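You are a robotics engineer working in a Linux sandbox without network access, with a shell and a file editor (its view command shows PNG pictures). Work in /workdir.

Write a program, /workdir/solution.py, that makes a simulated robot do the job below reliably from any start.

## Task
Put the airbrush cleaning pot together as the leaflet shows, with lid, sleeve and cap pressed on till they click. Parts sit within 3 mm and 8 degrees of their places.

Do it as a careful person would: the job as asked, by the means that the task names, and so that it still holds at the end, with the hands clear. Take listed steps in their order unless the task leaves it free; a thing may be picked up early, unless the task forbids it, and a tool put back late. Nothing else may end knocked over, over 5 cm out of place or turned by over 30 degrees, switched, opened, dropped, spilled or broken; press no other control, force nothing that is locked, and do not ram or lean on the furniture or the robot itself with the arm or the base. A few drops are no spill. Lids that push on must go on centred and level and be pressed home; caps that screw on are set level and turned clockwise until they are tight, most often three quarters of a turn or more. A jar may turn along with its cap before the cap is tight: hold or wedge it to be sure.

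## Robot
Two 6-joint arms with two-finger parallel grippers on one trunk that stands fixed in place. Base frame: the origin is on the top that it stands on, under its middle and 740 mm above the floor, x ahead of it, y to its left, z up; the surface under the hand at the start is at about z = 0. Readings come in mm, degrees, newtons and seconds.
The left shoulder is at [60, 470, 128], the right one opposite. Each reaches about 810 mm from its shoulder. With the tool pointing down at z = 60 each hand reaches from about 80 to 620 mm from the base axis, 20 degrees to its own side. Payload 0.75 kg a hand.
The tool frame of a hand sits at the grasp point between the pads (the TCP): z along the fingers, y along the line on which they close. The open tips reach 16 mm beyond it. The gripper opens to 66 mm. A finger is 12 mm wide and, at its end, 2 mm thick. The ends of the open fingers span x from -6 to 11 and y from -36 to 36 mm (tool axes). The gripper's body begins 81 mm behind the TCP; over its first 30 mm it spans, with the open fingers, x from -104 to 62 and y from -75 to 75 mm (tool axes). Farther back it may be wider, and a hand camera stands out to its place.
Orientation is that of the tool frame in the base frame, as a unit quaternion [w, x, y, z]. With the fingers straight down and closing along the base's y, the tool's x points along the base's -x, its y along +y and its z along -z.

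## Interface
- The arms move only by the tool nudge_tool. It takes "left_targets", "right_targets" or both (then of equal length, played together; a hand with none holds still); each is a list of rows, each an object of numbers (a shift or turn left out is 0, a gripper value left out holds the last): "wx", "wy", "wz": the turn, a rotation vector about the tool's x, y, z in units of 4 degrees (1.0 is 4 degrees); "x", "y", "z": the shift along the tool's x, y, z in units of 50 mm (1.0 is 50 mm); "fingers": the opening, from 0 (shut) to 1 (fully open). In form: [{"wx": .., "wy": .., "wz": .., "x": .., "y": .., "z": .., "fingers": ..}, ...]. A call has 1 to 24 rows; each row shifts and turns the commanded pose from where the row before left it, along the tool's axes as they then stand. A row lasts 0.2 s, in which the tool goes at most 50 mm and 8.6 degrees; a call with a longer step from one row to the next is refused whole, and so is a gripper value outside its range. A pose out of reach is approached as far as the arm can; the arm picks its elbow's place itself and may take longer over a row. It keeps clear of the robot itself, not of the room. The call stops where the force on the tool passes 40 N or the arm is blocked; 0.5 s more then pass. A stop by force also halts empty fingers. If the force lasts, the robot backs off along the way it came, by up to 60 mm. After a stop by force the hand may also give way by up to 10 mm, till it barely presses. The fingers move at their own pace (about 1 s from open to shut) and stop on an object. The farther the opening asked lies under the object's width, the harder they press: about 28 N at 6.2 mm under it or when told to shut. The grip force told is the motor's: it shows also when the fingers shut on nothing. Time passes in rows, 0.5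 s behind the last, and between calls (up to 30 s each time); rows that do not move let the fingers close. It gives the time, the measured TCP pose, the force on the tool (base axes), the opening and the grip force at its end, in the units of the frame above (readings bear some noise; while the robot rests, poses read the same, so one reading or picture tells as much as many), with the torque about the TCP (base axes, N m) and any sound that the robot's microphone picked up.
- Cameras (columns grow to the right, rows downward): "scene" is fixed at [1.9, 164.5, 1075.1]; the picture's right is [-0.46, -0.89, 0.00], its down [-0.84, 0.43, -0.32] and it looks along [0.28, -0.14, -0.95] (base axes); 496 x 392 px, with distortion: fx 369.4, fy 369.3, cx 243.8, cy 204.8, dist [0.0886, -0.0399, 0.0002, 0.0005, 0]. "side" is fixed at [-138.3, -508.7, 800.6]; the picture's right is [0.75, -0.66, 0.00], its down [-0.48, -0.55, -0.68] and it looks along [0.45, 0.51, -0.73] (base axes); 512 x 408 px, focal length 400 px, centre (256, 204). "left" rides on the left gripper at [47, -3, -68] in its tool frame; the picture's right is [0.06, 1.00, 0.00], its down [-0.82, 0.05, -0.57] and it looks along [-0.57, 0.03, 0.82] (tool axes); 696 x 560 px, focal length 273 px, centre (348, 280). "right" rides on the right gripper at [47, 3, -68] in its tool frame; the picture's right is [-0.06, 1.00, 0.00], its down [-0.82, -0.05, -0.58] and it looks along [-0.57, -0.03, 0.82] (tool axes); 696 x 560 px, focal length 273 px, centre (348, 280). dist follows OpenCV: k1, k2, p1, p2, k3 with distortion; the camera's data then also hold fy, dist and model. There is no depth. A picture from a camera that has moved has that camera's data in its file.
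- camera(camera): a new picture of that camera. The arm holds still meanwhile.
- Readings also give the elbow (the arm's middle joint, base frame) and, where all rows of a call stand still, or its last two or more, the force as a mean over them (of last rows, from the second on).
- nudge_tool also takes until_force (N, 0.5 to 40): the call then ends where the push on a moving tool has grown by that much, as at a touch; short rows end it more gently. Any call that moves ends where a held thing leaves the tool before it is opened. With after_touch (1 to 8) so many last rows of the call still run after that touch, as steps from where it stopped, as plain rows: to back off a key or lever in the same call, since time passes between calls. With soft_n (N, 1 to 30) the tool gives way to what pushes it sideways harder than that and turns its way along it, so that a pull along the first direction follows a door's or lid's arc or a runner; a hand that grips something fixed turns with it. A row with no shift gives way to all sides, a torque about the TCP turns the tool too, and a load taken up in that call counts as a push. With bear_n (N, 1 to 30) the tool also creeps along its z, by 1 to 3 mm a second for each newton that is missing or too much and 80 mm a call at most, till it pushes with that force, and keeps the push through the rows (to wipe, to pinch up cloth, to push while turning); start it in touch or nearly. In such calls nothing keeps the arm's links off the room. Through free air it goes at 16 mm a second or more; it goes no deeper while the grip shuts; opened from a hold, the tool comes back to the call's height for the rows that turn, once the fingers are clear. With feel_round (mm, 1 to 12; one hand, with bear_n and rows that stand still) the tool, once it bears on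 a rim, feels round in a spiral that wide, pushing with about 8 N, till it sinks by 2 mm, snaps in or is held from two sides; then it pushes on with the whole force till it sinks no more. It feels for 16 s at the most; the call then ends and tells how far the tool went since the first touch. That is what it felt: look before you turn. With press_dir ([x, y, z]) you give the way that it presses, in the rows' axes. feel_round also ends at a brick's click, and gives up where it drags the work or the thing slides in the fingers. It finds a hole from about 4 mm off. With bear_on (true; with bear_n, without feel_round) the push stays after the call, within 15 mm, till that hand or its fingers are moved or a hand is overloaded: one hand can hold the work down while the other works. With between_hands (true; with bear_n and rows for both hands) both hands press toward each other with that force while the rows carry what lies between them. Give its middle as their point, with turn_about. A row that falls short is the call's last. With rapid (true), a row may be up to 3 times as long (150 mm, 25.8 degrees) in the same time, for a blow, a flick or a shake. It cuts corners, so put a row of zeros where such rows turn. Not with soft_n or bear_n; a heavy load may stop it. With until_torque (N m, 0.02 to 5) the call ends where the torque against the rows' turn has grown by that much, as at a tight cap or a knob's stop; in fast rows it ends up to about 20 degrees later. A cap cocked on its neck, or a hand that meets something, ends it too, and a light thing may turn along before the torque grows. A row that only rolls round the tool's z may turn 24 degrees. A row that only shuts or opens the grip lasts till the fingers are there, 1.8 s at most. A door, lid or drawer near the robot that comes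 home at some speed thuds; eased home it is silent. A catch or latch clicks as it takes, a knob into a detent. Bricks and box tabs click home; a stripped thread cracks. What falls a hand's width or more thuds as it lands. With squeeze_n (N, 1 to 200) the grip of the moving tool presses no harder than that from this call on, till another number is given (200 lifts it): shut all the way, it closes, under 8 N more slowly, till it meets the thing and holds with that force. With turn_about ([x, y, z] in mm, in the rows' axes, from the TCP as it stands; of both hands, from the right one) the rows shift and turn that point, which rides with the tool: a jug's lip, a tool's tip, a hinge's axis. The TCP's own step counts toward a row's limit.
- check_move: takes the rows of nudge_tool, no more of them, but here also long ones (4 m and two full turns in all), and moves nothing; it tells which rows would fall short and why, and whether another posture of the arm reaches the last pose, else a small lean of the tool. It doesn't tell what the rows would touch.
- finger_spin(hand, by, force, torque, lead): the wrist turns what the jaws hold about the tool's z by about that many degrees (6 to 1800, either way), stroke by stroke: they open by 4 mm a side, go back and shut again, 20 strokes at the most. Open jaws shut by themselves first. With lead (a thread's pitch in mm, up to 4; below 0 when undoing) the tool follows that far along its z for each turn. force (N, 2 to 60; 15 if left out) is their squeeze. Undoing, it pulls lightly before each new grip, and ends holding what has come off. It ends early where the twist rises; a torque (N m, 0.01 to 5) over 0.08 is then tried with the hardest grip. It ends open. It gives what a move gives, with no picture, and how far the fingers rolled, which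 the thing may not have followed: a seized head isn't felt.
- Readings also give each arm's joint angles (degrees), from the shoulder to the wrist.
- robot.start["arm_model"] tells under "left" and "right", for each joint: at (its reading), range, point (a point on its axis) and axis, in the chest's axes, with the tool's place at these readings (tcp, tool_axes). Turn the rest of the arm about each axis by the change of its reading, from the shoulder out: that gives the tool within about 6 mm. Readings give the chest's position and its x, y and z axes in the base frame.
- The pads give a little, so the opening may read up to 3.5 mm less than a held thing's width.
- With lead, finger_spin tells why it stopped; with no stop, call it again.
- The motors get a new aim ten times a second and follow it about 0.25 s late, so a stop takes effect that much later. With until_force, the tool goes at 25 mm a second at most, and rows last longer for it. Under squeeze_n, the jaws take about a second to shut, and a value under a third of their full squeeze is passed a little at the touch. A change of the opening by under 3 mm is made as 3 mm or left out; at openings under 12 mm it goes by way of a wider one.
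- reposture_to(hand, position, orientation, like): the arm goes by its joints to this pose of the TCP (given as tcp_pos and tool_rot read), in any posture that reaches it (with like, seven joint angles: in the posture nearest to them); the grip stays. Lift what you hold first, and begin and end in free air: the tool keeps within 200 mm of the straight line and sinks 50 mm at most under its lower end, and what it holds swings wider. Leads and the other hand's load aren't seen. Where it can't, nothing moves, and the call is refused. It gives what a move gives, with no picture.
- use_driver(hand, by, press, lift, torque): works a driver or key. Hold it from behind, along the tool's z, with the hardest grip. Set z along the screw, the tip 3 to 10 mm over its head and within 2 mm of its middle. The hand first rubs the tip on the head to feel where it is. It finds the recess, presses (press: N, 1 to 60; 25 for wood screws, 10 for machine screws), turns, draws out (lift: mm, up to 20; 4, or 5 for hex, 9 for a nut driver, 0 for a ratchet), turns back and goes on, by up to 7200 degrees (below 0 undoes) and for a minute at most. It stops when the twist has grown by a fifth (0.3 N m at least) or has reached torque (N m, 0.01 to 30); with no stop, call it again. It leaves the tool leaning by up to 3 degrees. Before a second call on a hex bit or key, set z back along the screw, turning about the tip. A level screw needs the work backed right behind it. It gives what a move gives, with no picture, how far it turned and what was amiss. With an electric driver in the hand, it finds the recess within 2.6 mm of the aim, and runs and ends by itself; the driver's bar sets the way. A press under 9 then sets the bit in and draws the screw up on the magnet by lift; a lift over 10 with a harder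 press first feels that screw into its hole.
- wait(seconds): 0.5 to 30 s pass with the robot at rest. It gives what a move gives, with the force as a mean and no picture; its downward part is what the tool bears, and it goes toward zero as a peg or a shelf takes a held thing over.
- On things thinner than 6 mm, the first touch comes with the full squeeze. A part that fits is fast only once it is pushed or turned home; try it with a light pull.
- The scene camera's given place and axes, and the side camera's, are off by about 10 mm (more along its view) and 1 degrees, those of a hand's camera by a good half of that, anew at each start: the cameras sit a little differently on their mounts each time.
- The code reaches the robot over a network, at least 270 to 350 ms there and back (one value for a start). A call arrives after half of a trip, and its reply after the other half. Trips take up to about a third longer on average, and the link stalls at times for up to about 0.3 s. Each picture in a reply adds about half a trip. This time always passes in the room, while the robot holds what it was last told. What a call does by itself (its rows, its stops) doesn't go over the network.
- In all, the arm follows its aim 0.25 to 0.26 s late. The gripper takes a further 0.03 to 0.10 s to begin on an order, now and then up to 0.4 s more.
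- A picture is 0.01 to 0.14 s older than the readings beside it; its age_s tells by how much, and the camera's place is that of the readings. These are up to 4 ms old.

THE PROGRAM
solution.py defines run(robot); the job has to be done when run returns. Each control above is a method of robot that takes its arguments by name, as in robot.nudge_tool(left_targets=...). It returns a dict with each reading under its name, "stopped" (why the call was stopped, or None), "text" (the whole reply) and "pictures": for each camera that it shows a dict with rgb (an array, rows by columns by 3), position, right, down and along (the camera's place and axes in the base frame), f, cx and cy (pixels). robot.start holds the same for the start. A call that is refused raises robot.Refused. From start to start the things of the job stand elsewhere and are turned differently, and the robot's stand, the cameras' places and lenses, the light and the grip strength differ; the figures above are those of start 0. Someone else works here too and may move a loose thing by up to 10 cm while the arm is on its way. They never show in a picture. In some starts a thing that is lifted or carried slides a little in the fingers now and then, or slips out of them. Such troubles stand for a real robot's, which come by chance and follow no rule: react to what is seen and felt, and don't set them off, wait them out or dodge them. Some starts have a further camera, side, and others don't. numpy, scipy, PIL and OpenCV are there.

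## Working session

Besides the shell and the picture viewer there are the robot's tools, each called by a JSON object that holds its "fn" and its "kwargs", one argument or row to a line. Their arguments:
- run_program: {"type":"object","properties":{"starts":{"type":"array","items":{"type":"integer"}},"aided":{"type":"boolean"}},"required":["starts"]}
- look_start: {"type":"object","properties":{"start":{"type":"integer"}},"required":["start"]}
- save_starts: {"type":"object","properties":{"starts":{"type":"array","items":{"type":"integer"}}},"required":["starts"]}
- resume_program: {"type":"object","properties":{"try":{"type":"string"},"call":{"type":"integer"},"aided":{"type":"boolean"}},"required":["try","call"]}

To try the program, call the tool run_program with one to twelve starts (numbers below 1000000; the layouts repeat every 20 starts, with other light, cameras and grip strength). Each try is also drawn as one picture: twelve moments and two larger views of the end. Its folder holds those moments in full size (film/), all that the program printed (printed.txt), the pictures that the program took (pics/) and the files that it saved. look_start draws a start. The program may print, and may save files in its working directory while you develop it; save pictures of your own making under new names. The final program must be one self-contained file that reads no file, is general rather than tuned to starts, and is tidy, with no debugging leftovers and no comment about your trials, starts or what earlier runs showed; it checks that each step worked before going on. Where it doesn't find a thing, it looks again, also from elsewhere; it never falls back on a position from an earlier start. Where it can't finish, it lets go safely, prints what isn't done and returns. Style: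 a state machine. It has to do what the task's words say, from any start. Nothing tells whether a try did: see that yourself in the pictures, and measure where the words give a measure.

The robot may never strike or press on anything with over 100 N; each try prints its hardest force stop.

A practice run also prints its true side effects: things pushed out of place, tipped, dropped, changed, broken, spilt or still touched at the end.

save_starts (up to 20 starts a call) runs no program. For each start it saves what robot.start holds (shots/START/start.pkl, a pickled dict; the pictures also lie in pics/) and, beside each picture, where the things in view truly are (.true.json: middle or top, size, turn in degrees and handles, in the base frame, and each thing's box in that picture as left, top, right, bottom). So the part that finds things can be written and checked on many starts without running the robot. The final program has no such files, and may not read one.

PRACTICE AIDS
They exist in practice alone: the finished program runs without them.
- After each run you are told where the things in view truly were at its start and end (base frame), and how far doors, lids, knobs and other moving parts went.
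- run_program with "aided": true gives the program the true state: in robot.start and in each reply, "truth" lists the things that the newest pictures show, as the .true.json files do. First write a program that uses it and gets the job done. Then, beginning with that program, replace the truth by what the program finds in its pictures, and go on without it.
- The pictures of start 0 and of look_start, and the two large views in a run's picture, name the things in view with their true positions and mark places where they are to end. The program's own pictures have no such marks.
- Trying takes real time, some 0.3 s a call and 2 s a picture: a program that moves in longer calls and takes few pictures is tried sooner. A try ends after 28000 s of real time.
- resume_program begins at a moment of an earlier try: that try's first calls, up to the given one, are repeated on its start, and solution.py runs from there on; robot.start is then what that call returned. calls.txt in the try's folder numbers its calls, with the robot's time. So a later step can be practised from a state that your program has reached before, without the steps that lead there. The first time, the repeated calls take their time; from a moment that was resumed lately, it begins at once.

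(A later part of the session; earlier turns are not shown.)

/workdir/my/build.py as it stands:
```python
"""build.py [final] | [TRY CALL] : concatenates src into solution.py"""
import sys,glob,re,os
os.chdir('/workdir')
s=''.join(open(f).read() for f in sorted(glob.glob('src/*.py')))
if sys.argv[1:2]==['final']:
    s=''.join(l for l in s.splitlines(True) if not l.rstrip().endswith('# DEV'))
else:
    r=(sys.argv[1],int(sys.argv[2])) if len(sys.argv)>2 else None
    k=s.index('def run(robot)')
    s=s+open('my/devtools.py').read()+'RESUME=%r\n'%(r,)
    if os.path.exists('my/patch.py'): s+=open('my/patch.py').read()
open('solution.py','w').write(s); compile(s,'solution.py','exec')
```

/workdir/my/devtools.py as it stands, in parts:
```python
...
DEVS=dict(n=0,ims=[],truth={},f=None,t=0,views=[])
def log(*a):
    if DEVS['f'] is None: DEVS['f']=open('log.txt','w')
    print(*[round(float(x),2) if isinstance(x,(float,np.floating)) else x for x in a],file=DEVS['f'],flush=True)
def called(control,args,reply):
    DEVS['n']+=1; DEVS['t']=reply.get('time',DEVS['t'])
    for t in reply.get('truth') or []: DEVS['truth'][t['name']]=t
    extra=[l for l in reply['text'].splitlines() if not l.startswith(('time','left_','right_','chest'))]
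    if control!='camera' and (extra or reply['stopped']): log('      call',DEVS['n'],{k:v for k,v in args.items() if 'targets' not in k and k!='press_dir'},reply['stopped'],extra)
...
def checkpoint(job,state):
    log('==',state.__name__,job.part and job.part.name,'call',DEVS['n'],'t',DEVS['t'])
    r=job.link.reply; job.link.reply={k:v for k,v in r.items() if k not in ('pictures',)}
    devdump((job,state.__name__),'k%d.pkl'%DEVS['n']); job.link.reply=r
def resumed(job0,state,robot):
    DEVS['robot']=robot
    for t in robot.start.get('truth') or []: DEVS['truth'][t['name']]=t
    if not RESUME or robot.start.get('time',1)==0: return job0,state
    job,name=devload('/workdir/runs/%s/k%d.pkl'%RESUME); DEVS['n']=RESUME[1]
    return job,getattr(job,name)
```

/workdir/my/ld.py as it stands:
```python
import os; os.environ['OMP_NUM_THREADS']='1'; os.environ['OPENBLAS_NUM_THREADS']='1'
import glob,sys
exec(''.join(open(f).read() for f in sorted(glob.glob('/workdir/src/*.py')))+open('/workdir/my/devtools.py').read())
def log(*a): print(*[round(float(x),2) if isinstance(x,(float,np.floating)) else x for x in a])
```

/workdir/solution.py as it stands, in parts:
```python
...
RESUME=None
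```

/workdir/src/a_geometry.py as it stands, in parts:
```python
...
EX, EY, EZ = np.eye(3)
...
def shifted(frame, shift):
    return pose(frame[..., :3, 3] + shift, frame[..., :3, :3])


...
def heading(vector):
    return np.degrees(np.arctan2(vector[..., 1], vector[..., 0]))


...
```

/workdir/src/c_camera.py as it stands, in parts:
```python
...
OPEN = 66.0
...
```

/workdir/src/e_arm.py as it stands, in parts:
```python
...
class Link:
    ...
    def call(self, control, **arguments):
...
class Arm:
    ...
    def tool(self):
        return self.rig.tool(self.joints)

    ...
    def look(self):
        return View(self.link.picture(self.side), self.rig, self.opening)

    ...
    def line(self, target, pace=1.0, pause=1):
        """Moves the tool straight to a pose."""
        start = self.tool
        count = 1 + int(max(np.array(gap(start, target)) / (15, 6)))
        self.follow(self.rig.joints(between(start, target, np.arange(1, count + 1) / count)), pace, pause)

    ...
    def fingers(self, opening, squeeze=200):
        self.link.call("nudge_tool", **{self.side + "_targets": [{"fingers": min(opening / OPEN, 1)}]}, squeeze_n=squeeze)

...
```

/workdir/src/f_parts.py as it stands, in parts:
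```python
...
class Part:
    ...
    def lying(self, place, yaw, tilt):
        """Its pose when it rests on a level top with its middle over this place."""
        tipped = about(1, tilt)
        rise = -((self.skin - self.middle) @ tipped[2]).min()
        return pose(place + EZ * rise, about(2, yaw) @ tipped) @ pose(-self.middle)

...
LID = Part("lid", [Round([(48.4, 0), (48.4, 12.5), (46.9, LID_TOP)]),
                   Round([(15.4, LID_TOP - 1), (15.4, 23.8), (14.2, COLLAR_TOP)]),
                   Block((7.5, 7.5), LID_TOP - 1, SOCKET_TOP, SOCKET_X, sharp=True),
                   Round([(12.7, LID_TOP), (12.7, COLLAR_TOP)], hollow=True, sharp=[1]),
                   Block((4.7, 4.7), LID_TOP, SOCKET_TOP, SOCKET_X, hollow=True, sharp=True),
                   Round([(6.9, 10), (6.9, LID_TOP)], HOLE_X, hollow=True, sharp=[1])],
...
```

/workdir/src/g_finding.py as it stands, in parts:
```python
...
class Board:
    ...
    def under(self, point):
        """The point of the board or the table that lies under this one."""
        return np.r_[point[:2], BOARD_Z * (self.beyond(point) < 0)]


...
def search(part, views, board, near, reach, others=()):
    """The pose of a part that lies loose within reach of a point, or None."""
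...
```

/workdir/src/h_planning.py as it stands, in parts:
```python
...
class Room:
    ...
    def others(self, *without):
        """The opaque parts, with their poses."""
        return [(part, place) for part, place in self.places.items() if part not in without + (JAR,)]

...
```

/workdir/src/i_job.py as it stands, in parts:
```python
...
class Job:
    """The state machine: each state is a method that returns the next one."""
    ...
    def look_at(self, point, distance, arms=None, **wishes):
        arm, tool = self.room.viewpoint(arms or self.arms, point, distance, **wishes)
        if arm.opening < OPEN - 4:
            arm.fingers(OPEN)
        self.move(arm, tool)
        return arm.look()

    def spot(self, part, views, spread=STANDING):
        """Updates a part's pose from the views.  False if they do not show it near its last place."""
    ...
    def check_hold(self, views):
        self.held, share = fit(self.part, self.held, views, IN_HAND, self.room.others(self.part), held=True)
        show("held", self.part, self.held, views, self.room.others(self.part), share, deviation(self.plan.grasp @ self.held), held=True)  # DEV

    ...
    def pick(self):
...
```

View /workdir/runs/008_start1/film.png

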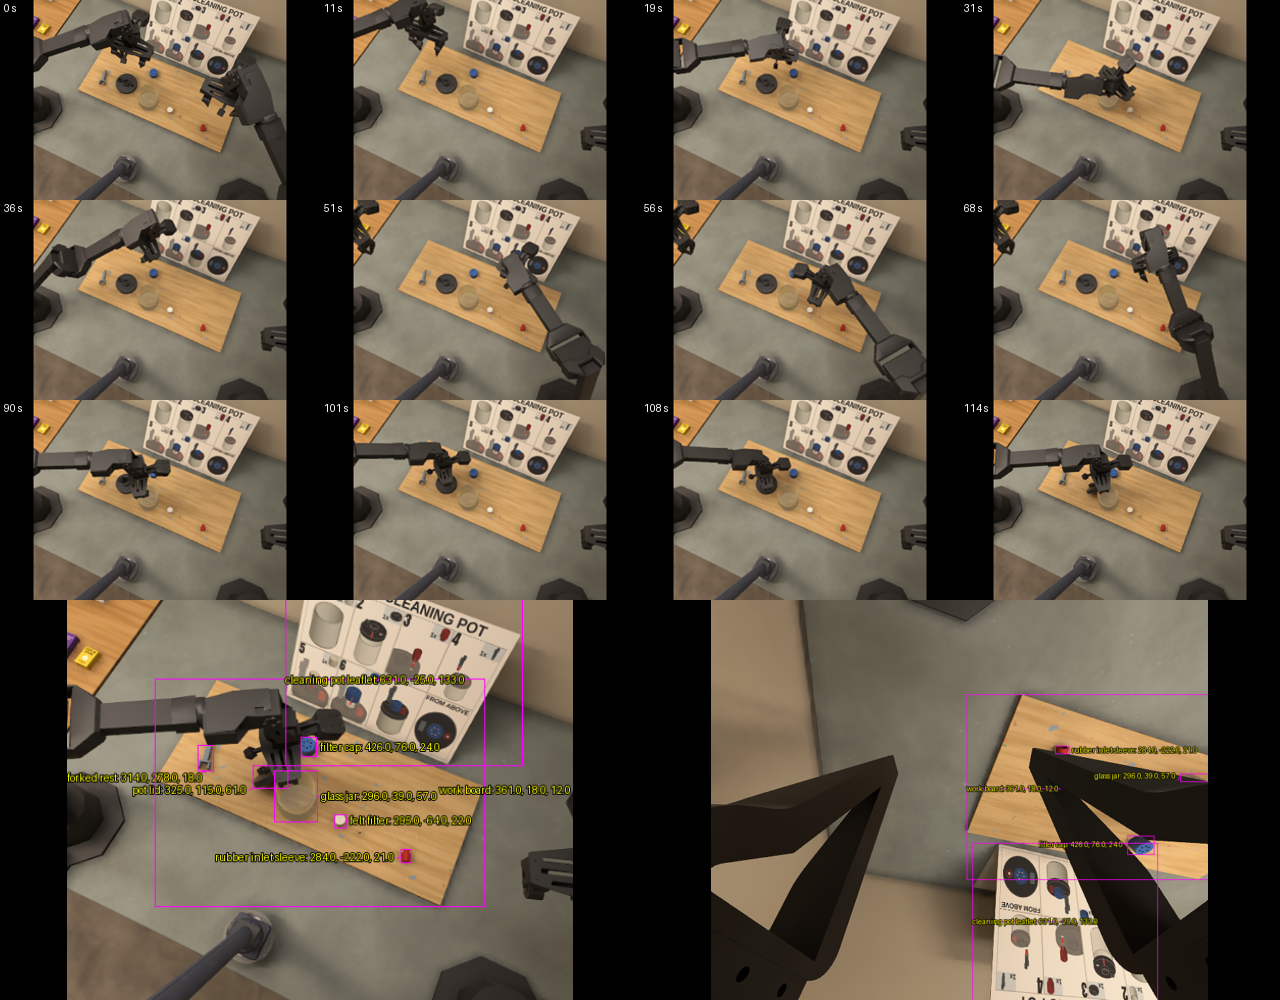

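View /workdir/runs/008_start1/pics/065_left.png

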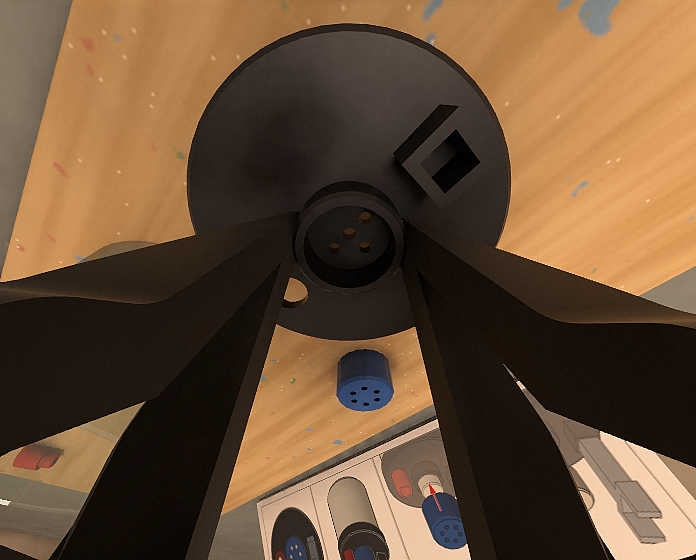

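```bash
cd /workdir; cat runs/008_start1/calls.txt | head -5; cat src/d_calibration.py; cat my/lv.py; cat my/sheet.py
```

```text
1 1.2 s nudge_tool
2 4.4 s nudge_tool
3 5.7 s nudge_tool
4 8.2 s nudge_tool
5 10.8 s nudge_tool
# ---------------------------------------------------------------------------- calibration on the board's grain

class Grain:
    """The board's fine texture in one view, as it would look from straight above."""

    def __init__(self, view, middle, scale, half):
        self.view, self.scale, self.half = view, scale, half
        self.corner = middle[:2] - (190, 380)
        shape = (int(380 / scale), int(760 / scale))
        camera = view.camera
        plane = np.c_[EX * scale, EY * scale, np.r_[self.corner, BOARD_Z] - camera[:3, 3]]
        self.warp = view.lens.matrix @ camera[:3, :3].T @ plane
        shade = np.log(blur(view.rgb.astype(np.float32), 0.6 * scale) + 10)
        shade = cv2.warpPerspective(shade, self.warp, shape, flags=cv2.INTER_LINEAR | cv2.WARP_INVERSE_MAP)
        mask = cv2.warpPerspective(view.wood(), self.warp, shape, flags=cv2.INTER_NEAREST | cv2.WARP_INVERSE_MAP)
        depth = self.warp[2, 0] * np.arange(shape[0]) + self.warp[2, 1] * np.arange(shape[1])[:, None] + self.warp[2, 2]
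        mask = (mask * (depth > 20) * (depth < 380)).astype(np.float32)
        fine, broad = (blur(shade * mask[..., None], width) / (blur(mask, width)[..., None] + 1e-3) for width in (1, 5))
        self.image = (fine - broad) * mask[..., None]
        self.inner = cv2.erode(mask, np.ones((2 * half + 1,) * 2, np.uint8), borderValue=0) > 0
        detail = sum(cv2.cornerMinEigenVal(channel, half) for channel in cv2.split(self.image)) * self.inner
        tops = (detail == cv2.dilate(detail, np.ones((half + 1,) * 2, np.uint8))) & (detail > 1e-5)
        self.spots = np.argwhere(tops)[np.argsort(-detail[tops])]

    def pixels(self, places):
        return cv2.perspectiveTransform(places[None].astype(float), self.warp)[0]

    def match(self, other, reach, count):
        """Pixels of the same spots of the board in this view and the other one, or None."""
        half, span = self.half, self.half + reach
        padded = cv2.copyMakeBorder(other.image, span, span, span, span, cv2.BORDER_CONSTANT)
        here, there = [], []
        for row, column in self.spots[other.inner[tuple(self.spots.T)]][:count]:
            patch = self.image[row - half:row + half + 1, column - half:column + half + 1]
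            scores = cv2.matchTemplate(padded[row:row + 2 * span + 1, column:column + 2 * span + 1], patch,
                                       cv2.TM_CCOEFF_NORMED)
            _, best, _, (u, v) = cv2.minMaxLoc(scores)
            if best < 0.5 or min(u, v) == 0 or max(u, v) == 2 * reach:
                continue
            s = scores[v - 1:v + 2, u - 1:u + 2]
            mixed = (s[2, 2] + s[0, 0] - s[0, 2] - s[2, 0]) / 4
            curve = np.array([[s[1, 2] + s[1, 0] - 2 * best, mixed], [mixed, s[2, 1] + s[0, 1] - 2 * best]])
            if np.linalg.det(curve) > 1e-6:
                fraction = -np.linalg.solve(curve, [s[1, 2] - s[1, 0], s[2, 1] - s[0, 1]]) / 2
                here.append((column, row))
                there.append(np.array([column + u, row + v]) - reach + np.clip(fraction, -1, 1))
        if len(here) < 10:
            return None
        here, there = np.array(here, float), np.array(there)
        agree = cv2.findHomography(here, there, cv2.RANSAC, 1.5)[1]
        if agree is None or agree.sum() < max(9, 0.3 * len(here)):
            return None
        agree = agree.ravel() > 0
        return self.view, other.view, self.pixels(here[agree]), other.pixels(there[agree])


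class Calibration:
    """Fits both arms' joint offsets and camera mounts so that all pictures of the board agree."""

    JITTER = np.array([0.15] * 3 + [0.03] * 3)

    def __init__(self, rigs, middle):
        self.rigs, self.middle = rigs, middle
        self.grains, self.ties = [], []

    def begin(self, views):
        """Calibrates from scratch, coarse and then fine.  True if both arms are well tied in."""
        for scale, half, reach, count in ((1.6, 11, 34, 40), (1.2, 11, 8, 50), (0.7, 13, 5, 90)):
            self.grains = [Grain(view, self.middle, scale, half) for view in views]
            pairs = {tuple(sorted(pair)) for first, grain in enumerate(self.grains)
                     for pair in itertools.product([first], self.partners(grain))}
            ties = [self.grains[first].match(self.grains[second], reach, count) for first, second in sorted(pairs)]
            self.ties = [tie for tie in ties if tie]
            if not self.ties:
                return False
            miss = self.solve(6, scale)
        tied = [view.rig for view in self.views()]
        across = sum(first.rig is not second.rig for first, second, _, _ in self.ties)
        return miss < 0.6 and across >= 2 and all(tied.count(rig) >= 5 for rig in self.rigs)

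    def add(self, view):
        """Ties a later picture in, which sharpens the fit for the posture that it was taken in."""
        grain = Grain(view, self.middle, self.grains[0].scale, self.grains[0].half)
        ties = [grain.match(self.grains[index], 7, 60) for index in self.partners(grain)]
        if any(ties):
            self.ties += [tie for tie in ties if tie]
            self.solve(2, grain.scale)

    def partners(self, grain):
        """Indices of the views that share most of the board with this one, for each arm."""
        chosen = []
        for rig in self.rigs:
            shared = [(other.inner[tuple(grain.spots.T)].sum(), index) for index, other in enumerate(self.grains)
                      if other.view.rig is rig and other is not grain]
            best = sorted(shared, reverse=True)[:3 if rig is grain.view.rig else 1]
            chosen += [index for count, index in best if count >= 12]
        return chosen

    def views(self):
        return list(dict.fromkeys(view for tie in self.ties for view in tie[:2]))

    def solve(self, rounds, scale):
        views = self.views()
        count, width = len(views), len(Rig.SPREAD)
        spread = np.r_[np.tile(Rig.SPREAD, 2), np.tile(self.JITTER, count)]
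        for left in range(rounds, 0, -1):
            normal, pull, miss = self.normal_equations(views, 0.7 * scale * left)
            chain = np.hstack([np.zeros((6 * count, 2 * width)), np.eye(6 * count)])
            for index, rig in enumerate(self.rigs):
                own = [i for i, view in enumerate(views) if view.rig is rig]
                if own:
                    rows = (6 * np.array(own)[:, None] + np.arange(6)).ravel()
                    chain[rows, index * width:(index + 1) * width] = self.slopes(rig, [views[i] for i in own])
            values = np.concatenate([rig.values for rig in self.rigs] + [view.jitter for view in views])
            values += np.linalg.solve(chain.T @ normal @ chain + np.diag(spread ** -2.0),
                                      chain.T @ pull - values / spread ** 2)
            for rig, own in zip(self.rigs, values[:2 * width].reshape(2, -1)):
                rig.values = own
            for view, own in zip(views, values[2 * width:].reshape(-1, 6)):
                view.jitter = own
        return miss

    @staticmethod
    def slopes(rig, views):
        """How each view's camera shifts and turns with each of the rig's values."""
        joints = np.array([view.joints for view in views])
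        now = rig.camera(joints)
        columns = []
        for step in np.eye(len(rig.values)) * 0.01:
            moved = rig.camera(joints, rig.values + step)
            twist = turn_of(moved[:, :3, :3] @ np.swapaxes(now[:, :3, :3], 1, 2))
            columns.append(np.hstack([moved[:, :3, 3] - now[:, :3, 3], twist]).ravel() / 0.01)
        return np.array(columns).T

    def normal_equations(self, views, softness):
        """For the camera poses: a spot seen in one view, carried over the board into another, must meet itself."""
        cameras = {view: view.camera for view in views}
        normal, pull, misses = np.zeros((6 * len(views),) * 2), np.zeros(6 * len(views)), []
        for first, second, here, there in self.ties:
            rays = first.lens.rays(here) @ cameras[first][:3, :3].T
            out = rays * (BOARD_Z - cameras[first][2, 3]) / rays[:, 2:]
            back = cameras[first][:3, 3] + out - cameras[second][:3, 3]
            local = back @ cameras[second][:3, :3]
            miss = there - second.lens.pixels(local)
            by_local = np.concatenate([np.tile(np.eye(2), (len(here), 1, 1)), -local[:, :2, None] / local[:, 2:, None]], 2)
            by_spot = by_local * (second.lens.focal / local[:, 2:])[..., None] @ cameras[second][:3, :3].T
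            by_first = by_spot @ (np.eye(3) - out[:, :, None] * EZ / out[:, 2:, None])
            slopes = np.concatenate([by_first, np.radians(np.cross(out[:, None], by_first)),
                                     -by_spot, np.radians(np.cross(by_spot, back[:, None]))], 2).reshape(-1, 12)
            trust = np.repeat(1 / (softness ** 2 + np.sum(miss ** 2, 1)), 2)
            index = np.r_[np.arange(6) + 6 * views.index(first), np.arange(6) + 6 * views.index(second)]
            normal[np.ix_(index, index)] += slopes.T @ (slopes * trust[:, None])
            pull[index] += slopes.T @ (miss.ravel() * trust)
            misses.append(size(miss))
        return normal, pull, np.median(np.concatenate(misses))


exec(open('/workdir/my/ld.py').read())
def loadrun(d):
    L=pickle.load(open(d+'/log.pkl','rb')); st=L['start']; rigs={}
    for r in L['rigs']:
        g=Rig(st,r['side']); g.finger_mount=r['finger_mount']; g.values=r['values']; rigs[r['side']]=g
    V=[]
    for n,side,rgb,told,jit,op in L['views']:
        p=dict(st['pictures'][side]); p.update(rgb=rgb,position=told[:3,3],right=told[:3,0],down=told[:3,1],along=told[:3,2])
        v=View(p,rigs[side],op); v.jitter=jit; v.name=n; V.append(v)
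    return L,rigs,V
def tile(ims,w):
    h=max(i.shape[0] for i in ims); ww=max(i.shape[1] for i in ims)
    ims=[np.pad(i,((0,h-i.shape[0]),(0,ww-i.shape[1]),(0,0))) for i in ims]
    ims+= [np.zeros_like(ims[0])]*((-len(ims))%w)
    return np.vstack([np.hstack(ims[i:i+w]) for i in range(0,len(ims),w)])
def save(n,im): cv2.imwrite('/workdir/pics/'+n+'.png',np.ascontiguousarray(im[...,::-1]))
def rect(v,F,half,z=0,sc=8,gam=.55,grid=10):
    n=int(2*half*sc); g=(np.arange(n)+.5)/sc-half
    P=np.stack([*np.meshgrid(g,-g),np.full((n,n),z)],-1)
    im=sample(v.rgb,v.pixels(apply(F,P.reshape(-1,3))).reshape(n,n,2))
    im=(255*(im/255.)**gam).astype(np.uint8)
    for a in np.arange(-(half//grid)*grid,half,grid):
        for b in np.arange(-(half//grid)*grid,half,grid):
            cv2.drawMarker(im,(int((a+half)*sc),int((half-b)*sc)),(0,255,0) if a or b else (255,0,0),cv2.MARKER_CROSS,5)
    return im
def crop(v,c,half,n=420,gam=.8):
    cam=v.camera; d=unit(c-cam[:3,3]); x=unit(np.cross(d,EZ)); y=np.cross(x,d)
    return rect(v,pose(c,np.c_[x,y,-d]),half,0,n/2/half,gam,1000)
NAMES={'glass jar':JAR,'pot lid':LID,'rubber inlet sleeve':SLEEVE,'forked rest':REST,'felt filter':FELT,'filter cap':CAP}
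def log(*a): print(*a)
def overlay(v,part,place,others=(),n=330,held=False):
    if held: place=v.tool@place
    pts=seen_outline(part,place,v,others)[0]; px=v.pixels(apply(place,pts)); al=v.pixels(apply(place,part.skin))
    lo=np.maximum(al.min(0),0)-14; sc=n/(np.minimum(al.max(0),[696,560])+14-lo).max(); A=np.c_[np.eye(2)*sc,-lo*sc]
    im=cv2.warpAffine((255*(v.rgb/255)**.6).astype(np.uint8),A,(n,n),flags=cv2.INTER_CUBIC)
    for p in (px-lo)*sc: cv2.circle(im,tuple(np.round(p).astype(int)),1,(0,255,0),-1)
    return im[::-1,::-1]
"""sheet.py RUN [first last] : montage of the overlays"""
import sys,glob,cv2,numpy as np
fs=sorted(glob.glob(f'/workdir/runs/{sys.argv[1]}/o*.jpg'))
if len(sys.argv)>2: fs=[f for f in fs if int(sys.argv[2])<=int(f[-7:-4])<=int(sys.argv[3])]
ims=[cv2.imread(f) for f in fs]; w=6; ims+=[ims[0]*0]*(-len(ims)%w)
cv2.imwrite('/workdir/pics/g1.png',np.vstack([np.hstack(ims[i:i+w]) for i in range(0,len(ims),w)]))
```

```bash
cd /workdir; python - <<'E'
import re
s=open('my/devtools.py').read()
s=s.replace("if not l.startswith(('time','left_','right_','chest'))]","if not l.startswith(('time','left_','right_','chest','stopped in')) and 'joints allow a turn' not in l]")
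open('my/devtools.py','w').write(s)
E
cat > my/patch.py <<'E'
def run(robot):
    job = Job(robot)
    job, state = resumed(job, job.survey, robot)
    while state.__name__!='pick':
        checkpoint(job,state); state=state()
    arm=job.plan.arm; grasp=job.plan.grasp
    for rep in range(4):
        try:
            job.pick()
            for k in range(3):
                job.link.call('wait',seconds=4); job.check_hold([arm.look()])
                T=arm.tool
                arm.line(shifted(T,np.array([0,20,70.])),0.7); job.check_hold([arm.look()]); log(arm.opening,job.link.reply['left_grip_force'],DEVS['t'])
                arm.line(T,0.7); job.check_hold([arm.look()])
            arm.line(shifted(arm.tool,EZ*-39),0.4)
            job.room.places[LID]=arm.tool@job.held
            arm.fingers(OPEN); arm.line(shifted(arm.tool,EZ*38),0.4)
        except Trouble as t:
            log('TROUBLE',t,DEVS['t'],arm.tool[:3,3],arm.opening,job.link.reply['text'])
            p=arm.tool@job.held; p=LID.lying(job.room.board.under(p[:3,3]),heading(p[:3,0]),0)
            job.room.places[LID]=p
            arm.fingers(OPEN); arm.line(shifted(p@grasp,EZ*38))
        job.held=None
        job.room.places[LID]=LID.lying(job.room.board.under(job.room.places[LID][:3,3]),heading(job.room.places[LID][:3,0]),0)
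        if not job.spot(LID,[arm.look()]): break
E
python my/build.py 008_start2 42
```

```text
(no output)
```

{"fn": "resume_program", "kwargs": {
  "try": "008_start2",
  "call": 42,
  "aided": true
}}

```text
start 2: the program crashed; ended at 101 s after 0 calls; force stops 0; side effects: none; picture: runs/009_start2/film.png
truly, at the start (base frame, mm): glass jar middle [334.0, 11.0, 57.0], turned -103.0 degrees; forked rest middle [207.0, 259.0, 18.0], turned -165.0 degrees; felt filter middle [348.0, -105.0, 22.0], turned -105.0 degrees; pot lid middle [210.0, 160.0, 26.0], turned -79.0 degrees; rubber inlet sleeve middle [170.0, -99.0, 21.0], turned -180.0 degrees; filter cap middle [307.0, 110.0, 24.0], turned 36.0 degrees; work board middle [254.0, -2.0, 12.0], turned -90.0 degrees; cleaning pot leaflet middle [521.0, 3.0, 133.0], turned -92.0 degrees
truly, at the end (base frame, mm): glass jar middle [334.0, 11.0, 57.0], turned -103.0 degrees; forked rest middle [207.0, 259.0, 18.0], turned -165.0 degrees; felt filter middle [348.0, -105.0, 22.0], turned -105.0 degrees; pot lid middle [210.0, 160.0, 26.0], turned -79.0 degrees; rubber inlet sleeve middle [170.0, -99.0, 21.0], turned -180.0 degrees; filter cap middle [307.0, 110.0, 24.0], turned 36.0 degrees; work board middle [254.0, -2.0, 12.0], turned -90.0 degrees; cleaning pot leaflet middle [521.0, 3.0, 133.0], turned -92.0 degrees
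Traceback (most recent call last):
  File "solution.py", line 1448, in run
    job = Job(robot)
  File "solution.py", line 1181, in __init__
    self.arms = [Arm(self.link, side) for side in SIDES]
                 ~~~^^^^^^^^^^^^^^^^^
  File "solution.py", line 600, in __init__
    self.rig = Rig(link.reply, side)
               ~~~^^^^^^^^^^^^^^^^^^
  File "solution.py", line 253, in __init__
    self.told_mount = inverse(read_pose(start, side)) @ camera_pose(start["pictures"][side])
                                                                    ~~~~~~~~~~~~~~~~~^^^^^^
KeyError: 'right'
```

```bash
cd /workdir; python - <<'E'
s=open('my/devtools.py').read()
s=s.replace("def resumed(job0,state,robot):","def resumed(robot):").replace("    if not RESUME or robot.start.get('time',1)==0: return job0,state\n","    if not RESUME or robot.start.get('time',1)==0:\n        job=Job(robot); return job,job.survey\n")
s+='''def run(robot):
    job,state=resumed(robot)
    job.work(state)
'''
open('my/devtools.py','w').write(s)
s=open('my/patch.py').read()
s=s.replace("    job = Job(robot)\n    job, state = resumed(job, job.survey, robot)","    job, state = resumed(robot)")
open('my/patch.py','w').write(s)
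E
python my/build.py 008_start2 42
```

```text
(no output)
```

{"fn": "resume_program", "kwargs": {
  "try": "008_start2",
  "call": 42,
  "aided": true
}}

```text
start 2: the program ran to its end; ended at 306 s after 123 calls; force stops 0; side effects: none; picture: runs/010_start2/film.png
truly, at the start (base frame, mm): glass jar middle [334.0, 11.0, 57.0], turned -103.0 degrees; forked rest middle [207.0, 259.0, 18.0], turned -165.0 degrees; felt filter middle [348.0, -105.0, 22.0], turned -105.0 degrees; pot lid middle [210.0, 160.0, 26.0], turned -79.0 degrees; rubber inlet sleeve middle [170.0, -99.0, 21.0], turned -180.0 degrees; filter cap middle [307.0, 110.0, 24.0], turned 36.0 degrees; work board middle [254.0, -2.0, 12.0], turned -90.0 degrees; cleaning pot leaflet middle [521.0, 3.0, 133.0], turned -92.0 degrees
truly, at the end (base frame, mm): glass jar middle [334.0, 11.0, 57.0], turned -103.0 degrees; forked rest middle [208.0, 259.0, 18.0], turned -165.0 degrees; felt filter middle [348.0, -105.0, 22.0], turned -105.0 degrees; pot lid middle [207.0, 171.0, 26.0], turned -87.0 degrees; rubber inlet sleeve middle [170.0, -99.0, 21.0], turned -180.0 degrees; filter cap middle [307.0, 109.0, 24.0], turned 36.0 degrees; work board middle [254.0, -2.0, 12.0], turned -90.0 degrees; cleaning pot leaflet middle [521.0, 3.0, 133.0], turned -92.0 degrees
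```

```bash
cd /workdir; cut -c1-250 runs/010_start2/log.txt
```

```text
grip [-0.52  0.02 -0.96] 31.0 25.4 [ 2.  -5.8 -0.4]
   0 held lid 0.94 [ 0.21  0.13 -0.9  -0.19  0.33  0.26]
   1 held lid 0.93 [ 0.21  0.14 -0.91 -0.19  0.33  0.25]
   2 held lid 0.95 [ 0.21  0.13 -0.92 -0.23  0.33  0.25]
31.0 25.5 119.1
   3 held lid 0.93 [ 0.21  0.14 -0.92 -0.18  0.34  0.25]
   4 held lid 0.93 [ 0.22  0.14 -0.92 -0.16  0.32  0.24]
   5 held lid 0.94 [ 0.21  0.14 -0.92 -0.25  0.34  0.3 ]
31.0 25.4 130.4
   6 held lid 0.93 [ 0.22  0.14 -0.91 -0.17  0.34  0.28]
   7 held lid 0.93 [ 0.22  0.14 -0.91 -0.18  0.33  0.28]
   8 held lid 0.94 [ 0.22  0.14 -0.93 -0.21  0.33  0.26]
31.0 26.1 141.6
   9 held lid 0.94 [ 0.22  0.15 -0.92 -0.16  0.31  0.24]
   10 spot lid 0.96 0.98 1.58 0.34
grip [-0.45  0.14  0.22] 31.0 25.8 [ 1.1 -4.1  0.1]
   11 held lid 0.94 [-0.05  0.04 -0.09  0.01  0.31  0.3 ]
   12 held lid 0.94 [-0.06  0.04 -0.08  0.02  0.31  0.29]
   13 held lid 0.96 [-0.05  0.04 -0.08 -0.07  0.31  0.34]
31.0 25.9 170.1
   14 held lid 0.92 [ 0.31  0.07 -3.47  0.32 -0.81 -3.29]
   15 held lid 0.91 [ 0.3   0.17 -3.64  0.5  -0.88 -3.64]
   16 held lid 0.94 [ 0.31  0.18 -3.67  0.52 -0.9  -3.73]
30.8 24.7 181.5
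   17 held lid 0.91 [ 0.31  0.18 -3.65  0.54 -0.9  -3.72]
   18 held lid 0.91 [ 0.32  0.18 -3.66  0.59 -0.91 -3.77]
   19 held lid 0.95 [ 0.32  0.18 -3.66  0.51 -0.92 -3.7 ]
30.8 24.9 192.6
   20 held lid 0.92 [ 0.33  0.18 -3.65  0.56 -0.95 -3.76]
   21 spot lid 0.2 0.93 1.56 2.03
lid [213.52 173.31  12.  ] [218.37 168.28  12.01] -85 1 0.98 0.98
lid [213.52 173.31  12.  ] [218.37 168.28  12.02] -85 1 0.98 0.98
lid [213.52 173.31  12.  ] [218.36 168.27  12.01] 83 1 0.73 0.91
grip [-0.03  0.6  -0.68] 31.0 25.5 [ 3.9 -8.   0. ]
   22 held lid 0.94 [-0.03  0.03 -1.02  0.02  0.14 -0.62]
   23 held lid 0.93 [-0.03  0.03 -1.01 -0.03  0.16 -0.56]
   24 held lid 0.96 [-0.01  0.03 -1.02 -0.06  0.14 -0.57]
31.0 25.6 219.9
   25 held lid 0.95 [-0.02  0.03 -1.02  0.03  0.15 -0.63]
   26 held lid 0.94 [-0.02  0.03 -1.01  0.03  0.13 -0.62]
   27 held lid 0.95 [-0.01  0.02 -1.04 -0.02  0.12 -0.62]
31.0 24.9 231.1
   28 held lid 0.94 [-0.01  0.03 -1.02  0.01  0.12 -0.62]
   29 held lid 0.95 [-0.02  0.03 -1.02 -0.    0.12 -0.61]
   30 held lid 0.95 [-0.    0.02 -1.04 -0.03  0.11 -0.62]
31.0 25.7 242.4
   31 held lid 0.93 [-0.01  0.03 -1.02 -0.02  0.1  -0.58]
   32 spot lid 0.16 0.92 1.04 1.97
lid [220.17 180.68  12.  ] [224.41 176.65  11.93] -86 1 0.98 0.98
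lid [220.17 180.68  12.  ] [224.41 176.65  11.88] -81 1 0.82 0.98
lid [220.17 180.68  12.  ] [224.41 176.65  11.92] 84 1 0.74 0.91
grip [0.89 0.16 0.24] 31.0 25.6 [-0.2 -1.1 -1.1]
   33 held lid 0.95 [-0.1  -0.12 -1.68 -0.2   0.05  0.12]
   34 held lid 0.94 [-0.1  -0.13 -1.69 -0.22  0.05  0.15]
   35 held lid 0.95 [-0.09 -0.13 -1.72 -0.25  0.05  0.14]
31.0 25.8 274.1
   36 held lid 0.96 [-0.1  -0.13 -1.7  -0.24  0.05  0.15]
   37 held lid 0.95 [-0.09 -0.12 -1.7  -0.17  0.04  0.09]
   38 held lid 0.95 [-0.09 -0.12 -1.72 -0.28  0.04  0.17]
31.0 25.5 285.5
   39 held lid 0.93 [-0.09 -0.12 -1.71 -0.24  0.03  0.15]
   40 held lid 0.94 [-0.09 -0.12 -1.7  -0.24  0.04  0.17]
   41 held lid 0.95 [-0.08 -0.12 -1.72 -0.3   0.03  0.22]
31.0 25.7 296.8
   42 held lid 0.93 [-0.09 -0.11 -1.7  -0.2   0.01  0.13]
   43 spot lid 0.13 0.91 2.92 3.6
lid [206.04 178.91  12.  ] [208.21 172.43  11.93] -87 1 0.92 0.98
lid [206.04 178.91  12.  ] [208.21 172.44  11.92] 63 1 0.75 0.96
lid [206.04 178.91  12.  ] [208.21 172.41  11.89] -83 1 0.78 0.98
```

```bash
cd /workdir; rm my/patch.py; python - <<'E'
s=open('src/i_job.py').read()
k=s.index('def run(robot)')
s=s[:k].rstrip()+'''

    def recover(self):
        arm, part = self.plan.arm, self.part
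        last = arm.tool @ self.held if self.held is not None else self.room.places[part]
        self.held = None
        self.room.places.pop(part, None)
        arm.fingers(OPEN)
        arm.line(shifted(arm.tool, EZ * 60))
        spot = self.room.board.under(last[:3, 3])
        views = []
        for _ in range(3):
            views.append(self.look_at(spot, 220, [arm], unlike=views))
        place = search(part, views, self.room.board, spot, 200, self.room.others(part))
        if place is None:
            return None
        self.room.places[part] = place
        return self.approach

    def work(self, state):
        troubles = 0
        while state and troubles < 5:
            checkpoint(self, state)  # DEV
            try:
                state = state()
            except Trouble as trouble:
                log("TROUBLE", trouble)  # DEV
                state, troubles = self.recover, troubles + 1


def run(robot):
    job = Job(robot)
    job.work(job.survey)
'''
open('src/i_job.py','w').write(s)
E
python my/build.py
```

```text
(no output)
```

{"fn": "run_program", "kwargs": {
  "starts": [1,2,3],
  "aided": true
}}

```text
start 1: the program crashed; ended at 146 s after 71 calls; force stops 0; side effects: none; picture: runs/011_start1/film.png
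truly, at the start (base frame, mm): glass jar middle [296.0, 39.0, 57.0], turned 96.0 degrees; forked rest middle [314.0, 278.0, 18.0], turned -163.0 degrees; felt filter middle [295.0, -64.0, 22.0], turned -163.0 degrees; pot lid middle [330.0, 167.0, 26.0], turned -90.0 degrees; rubber inlet sleeve middle [284.0, -222.0, 21.0], turned -74.0 degrees; filter cap middle [426.0, 76.0, 24.0], turned -41.0 degrees; work board middle [361.0, 18.0, 12.0], turned -90.0 degrees; cleaning pot leaflet middle [631.0, -25.0, 133.0], turned -92.0 degrees
truly, at the end (base frame, mm): glass jar middle [345.0, -22.0, 57.0], turned 100.0 degrees; forked rest middle [314.0, 278.0, 18.0], turned -165.0 degrees; felt filter middle [296.0, -64.0, 22.0], turned -163.0 degrees; pot lid middle [344.0, -23.0, 107.0], turned -86.0 degrees; rubber inlet sleeve middle [284.0, -222.0, 21.0], turned -74.0 degrees; filter cap middle [426.0, 76.0, 24.0], turned -41.0 degrees; work board middle [361.0, 17.0, 12.0], turned -90.0 degrees; cleaning pot leaflet middle [631.0, -25.0, 133.0], turned -92.0 degrees
Traceback (most recent call last):
  File "solution.py", line 1472, in run
    job.work(state)
    ~~~~~~~~^^^^^^^
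  File "solution.py", line 1407, in work
    state = state()
  File "solution.py", line 1386, in recover
    arm, part = self.plan.arm, self.part
                ^^^^^^^^^^^^^
AttributeError: 'Plan' object has no attribute 'arm'

start 2: the program crashed; ended at 379 s after 204 calls; force stops 2, the hardest at 40 N; side effects: none; picture: runs/011_start2/film.png
truly, at the start (base frame, mm): glass jar middle [334.0, 11.0, 57.0], turned -103.0 degrees; forked rest middle [207.0, 259.0, 18.0], turned -165.0 degrees; felt filter middle [348.0, -105.0, 22.0], turned -105.0 degrees; pot lid middle [210.0, 160.0, 26.0], turned -79.0 degrees; rubber inlet sleeve middle [170.0, -99.0, 21.0], turned -180.0 degrees; filter cap middle [307.0, 110.0, 24.0], turned 36.0 degrees; work board middle [254.0, -2.0, 12.0], turned -90.0 degrees; cleaning pot leaflet middle [521.0, 3.0, 133.0], turned -92.0 degrees
truly, at the end (base frame, mm): glass jar middle [217.0, 45.0, 57.0], turned -174.0 degrees; forked rest middle [332.0, 39.0, 18.0], turned -104.0 degrees; felt filter middle [330.0, 12.0, 34.0], turned -87.0 degrees; pot lid middle [217.0, 45.0, 106.0], turned -161.0 degrees; rubber inlet sleeve middle [187.0, 35.0, 112.0], turned -55.0 degrees; filter cap middle [307.0, 109.0, 24.0], turned 36.0 degrees; work board middle [254.0, -2.0, 12.0], turned -90.0 degrees; cleaning pot leaflet middle [521.0, 3.0, 133.0], turned -92.0 degrees; display stand box middle [322.0, 674.0, 8.0], turned -92.0 degrees
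Traceback (most recent call last):
  File "solution.py", line 1472, in run
    job.work(state)
    ~~~~~~~~^^^^^^^
  File "solution.py", line 1407, in work
    state = state()
  File "solution.py", line 1386, in recover
    arm, part = self.plan.arm, self.part
                ^^^^^^^^^^^^^
AttributeError: 'Plan' object has no attribute 'arm'

start 3: the program crashed; ended at 151 s after 70 calls; force stops 0; side effects: none; picture: runs/011_start3/film.png
truly, at the start (base frame, mm): glass jar middle [348.0, 13.0, 57.0], turned 26.0 degrees; forked rest middle [203.0, 286.0, 18.0], turned -164.0 degrees; felt filter middle [235.0, 170.0, 22.0], turned 29.0 degrees; pot lid middle [208.0, 78.0, 26.0], turned 76.0 degrees; rubber inlet sleeve middle [220.0, -265.0, 21.0], turned -89.0 degrees; filter cap middle [325.0, -162.0, 24.0], turned -45.0 degrees; cleaning pot leaflet middle [528.0, -12.0, 133.0], turned -90.0 degrees; work board middle [255.0, 27.0, 12.0], turned -88.0 degrees
truly, at the end (base frame, mm): glass jar middle [348.0, 12.0, 57.0], turned 27.0 degrees; forked rest middle [203.0, 286.0, 18.0], turned -164.0 degrees; felt filter middle [235.0, 169.0, 22.0], turned 29.0 degrees; pot lid middle [349.0, 13.0, 107.0], turned -92.0 degrees; rubber inlet sleeve middle [220.0, -265.0, 21.0], turned -89.0 degrees; filter cap middle [325.0, -162.0, 24.0], turned -45.0 degrees; work board middle [255.0, 27.0, 12.0], turned -88.0 degrees; cleaning pot leaflet middle [528.0, -12.0, 133.0], turned -90.0 degrees
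Traceback (most recent call last):
  File "solution.py", line 1472, in run
    job.work(state)
    ~~~~~~~~^^^^^^^
  File "solution.py", line 1407, in work
    state = state()
  File "solution.py", line 1386, in recover
    arm, part = self.plan.arm, self.part
                ^^^^^^^^^^^^^
AttributeError: 'Plan' object has no attribute 'arm'
```

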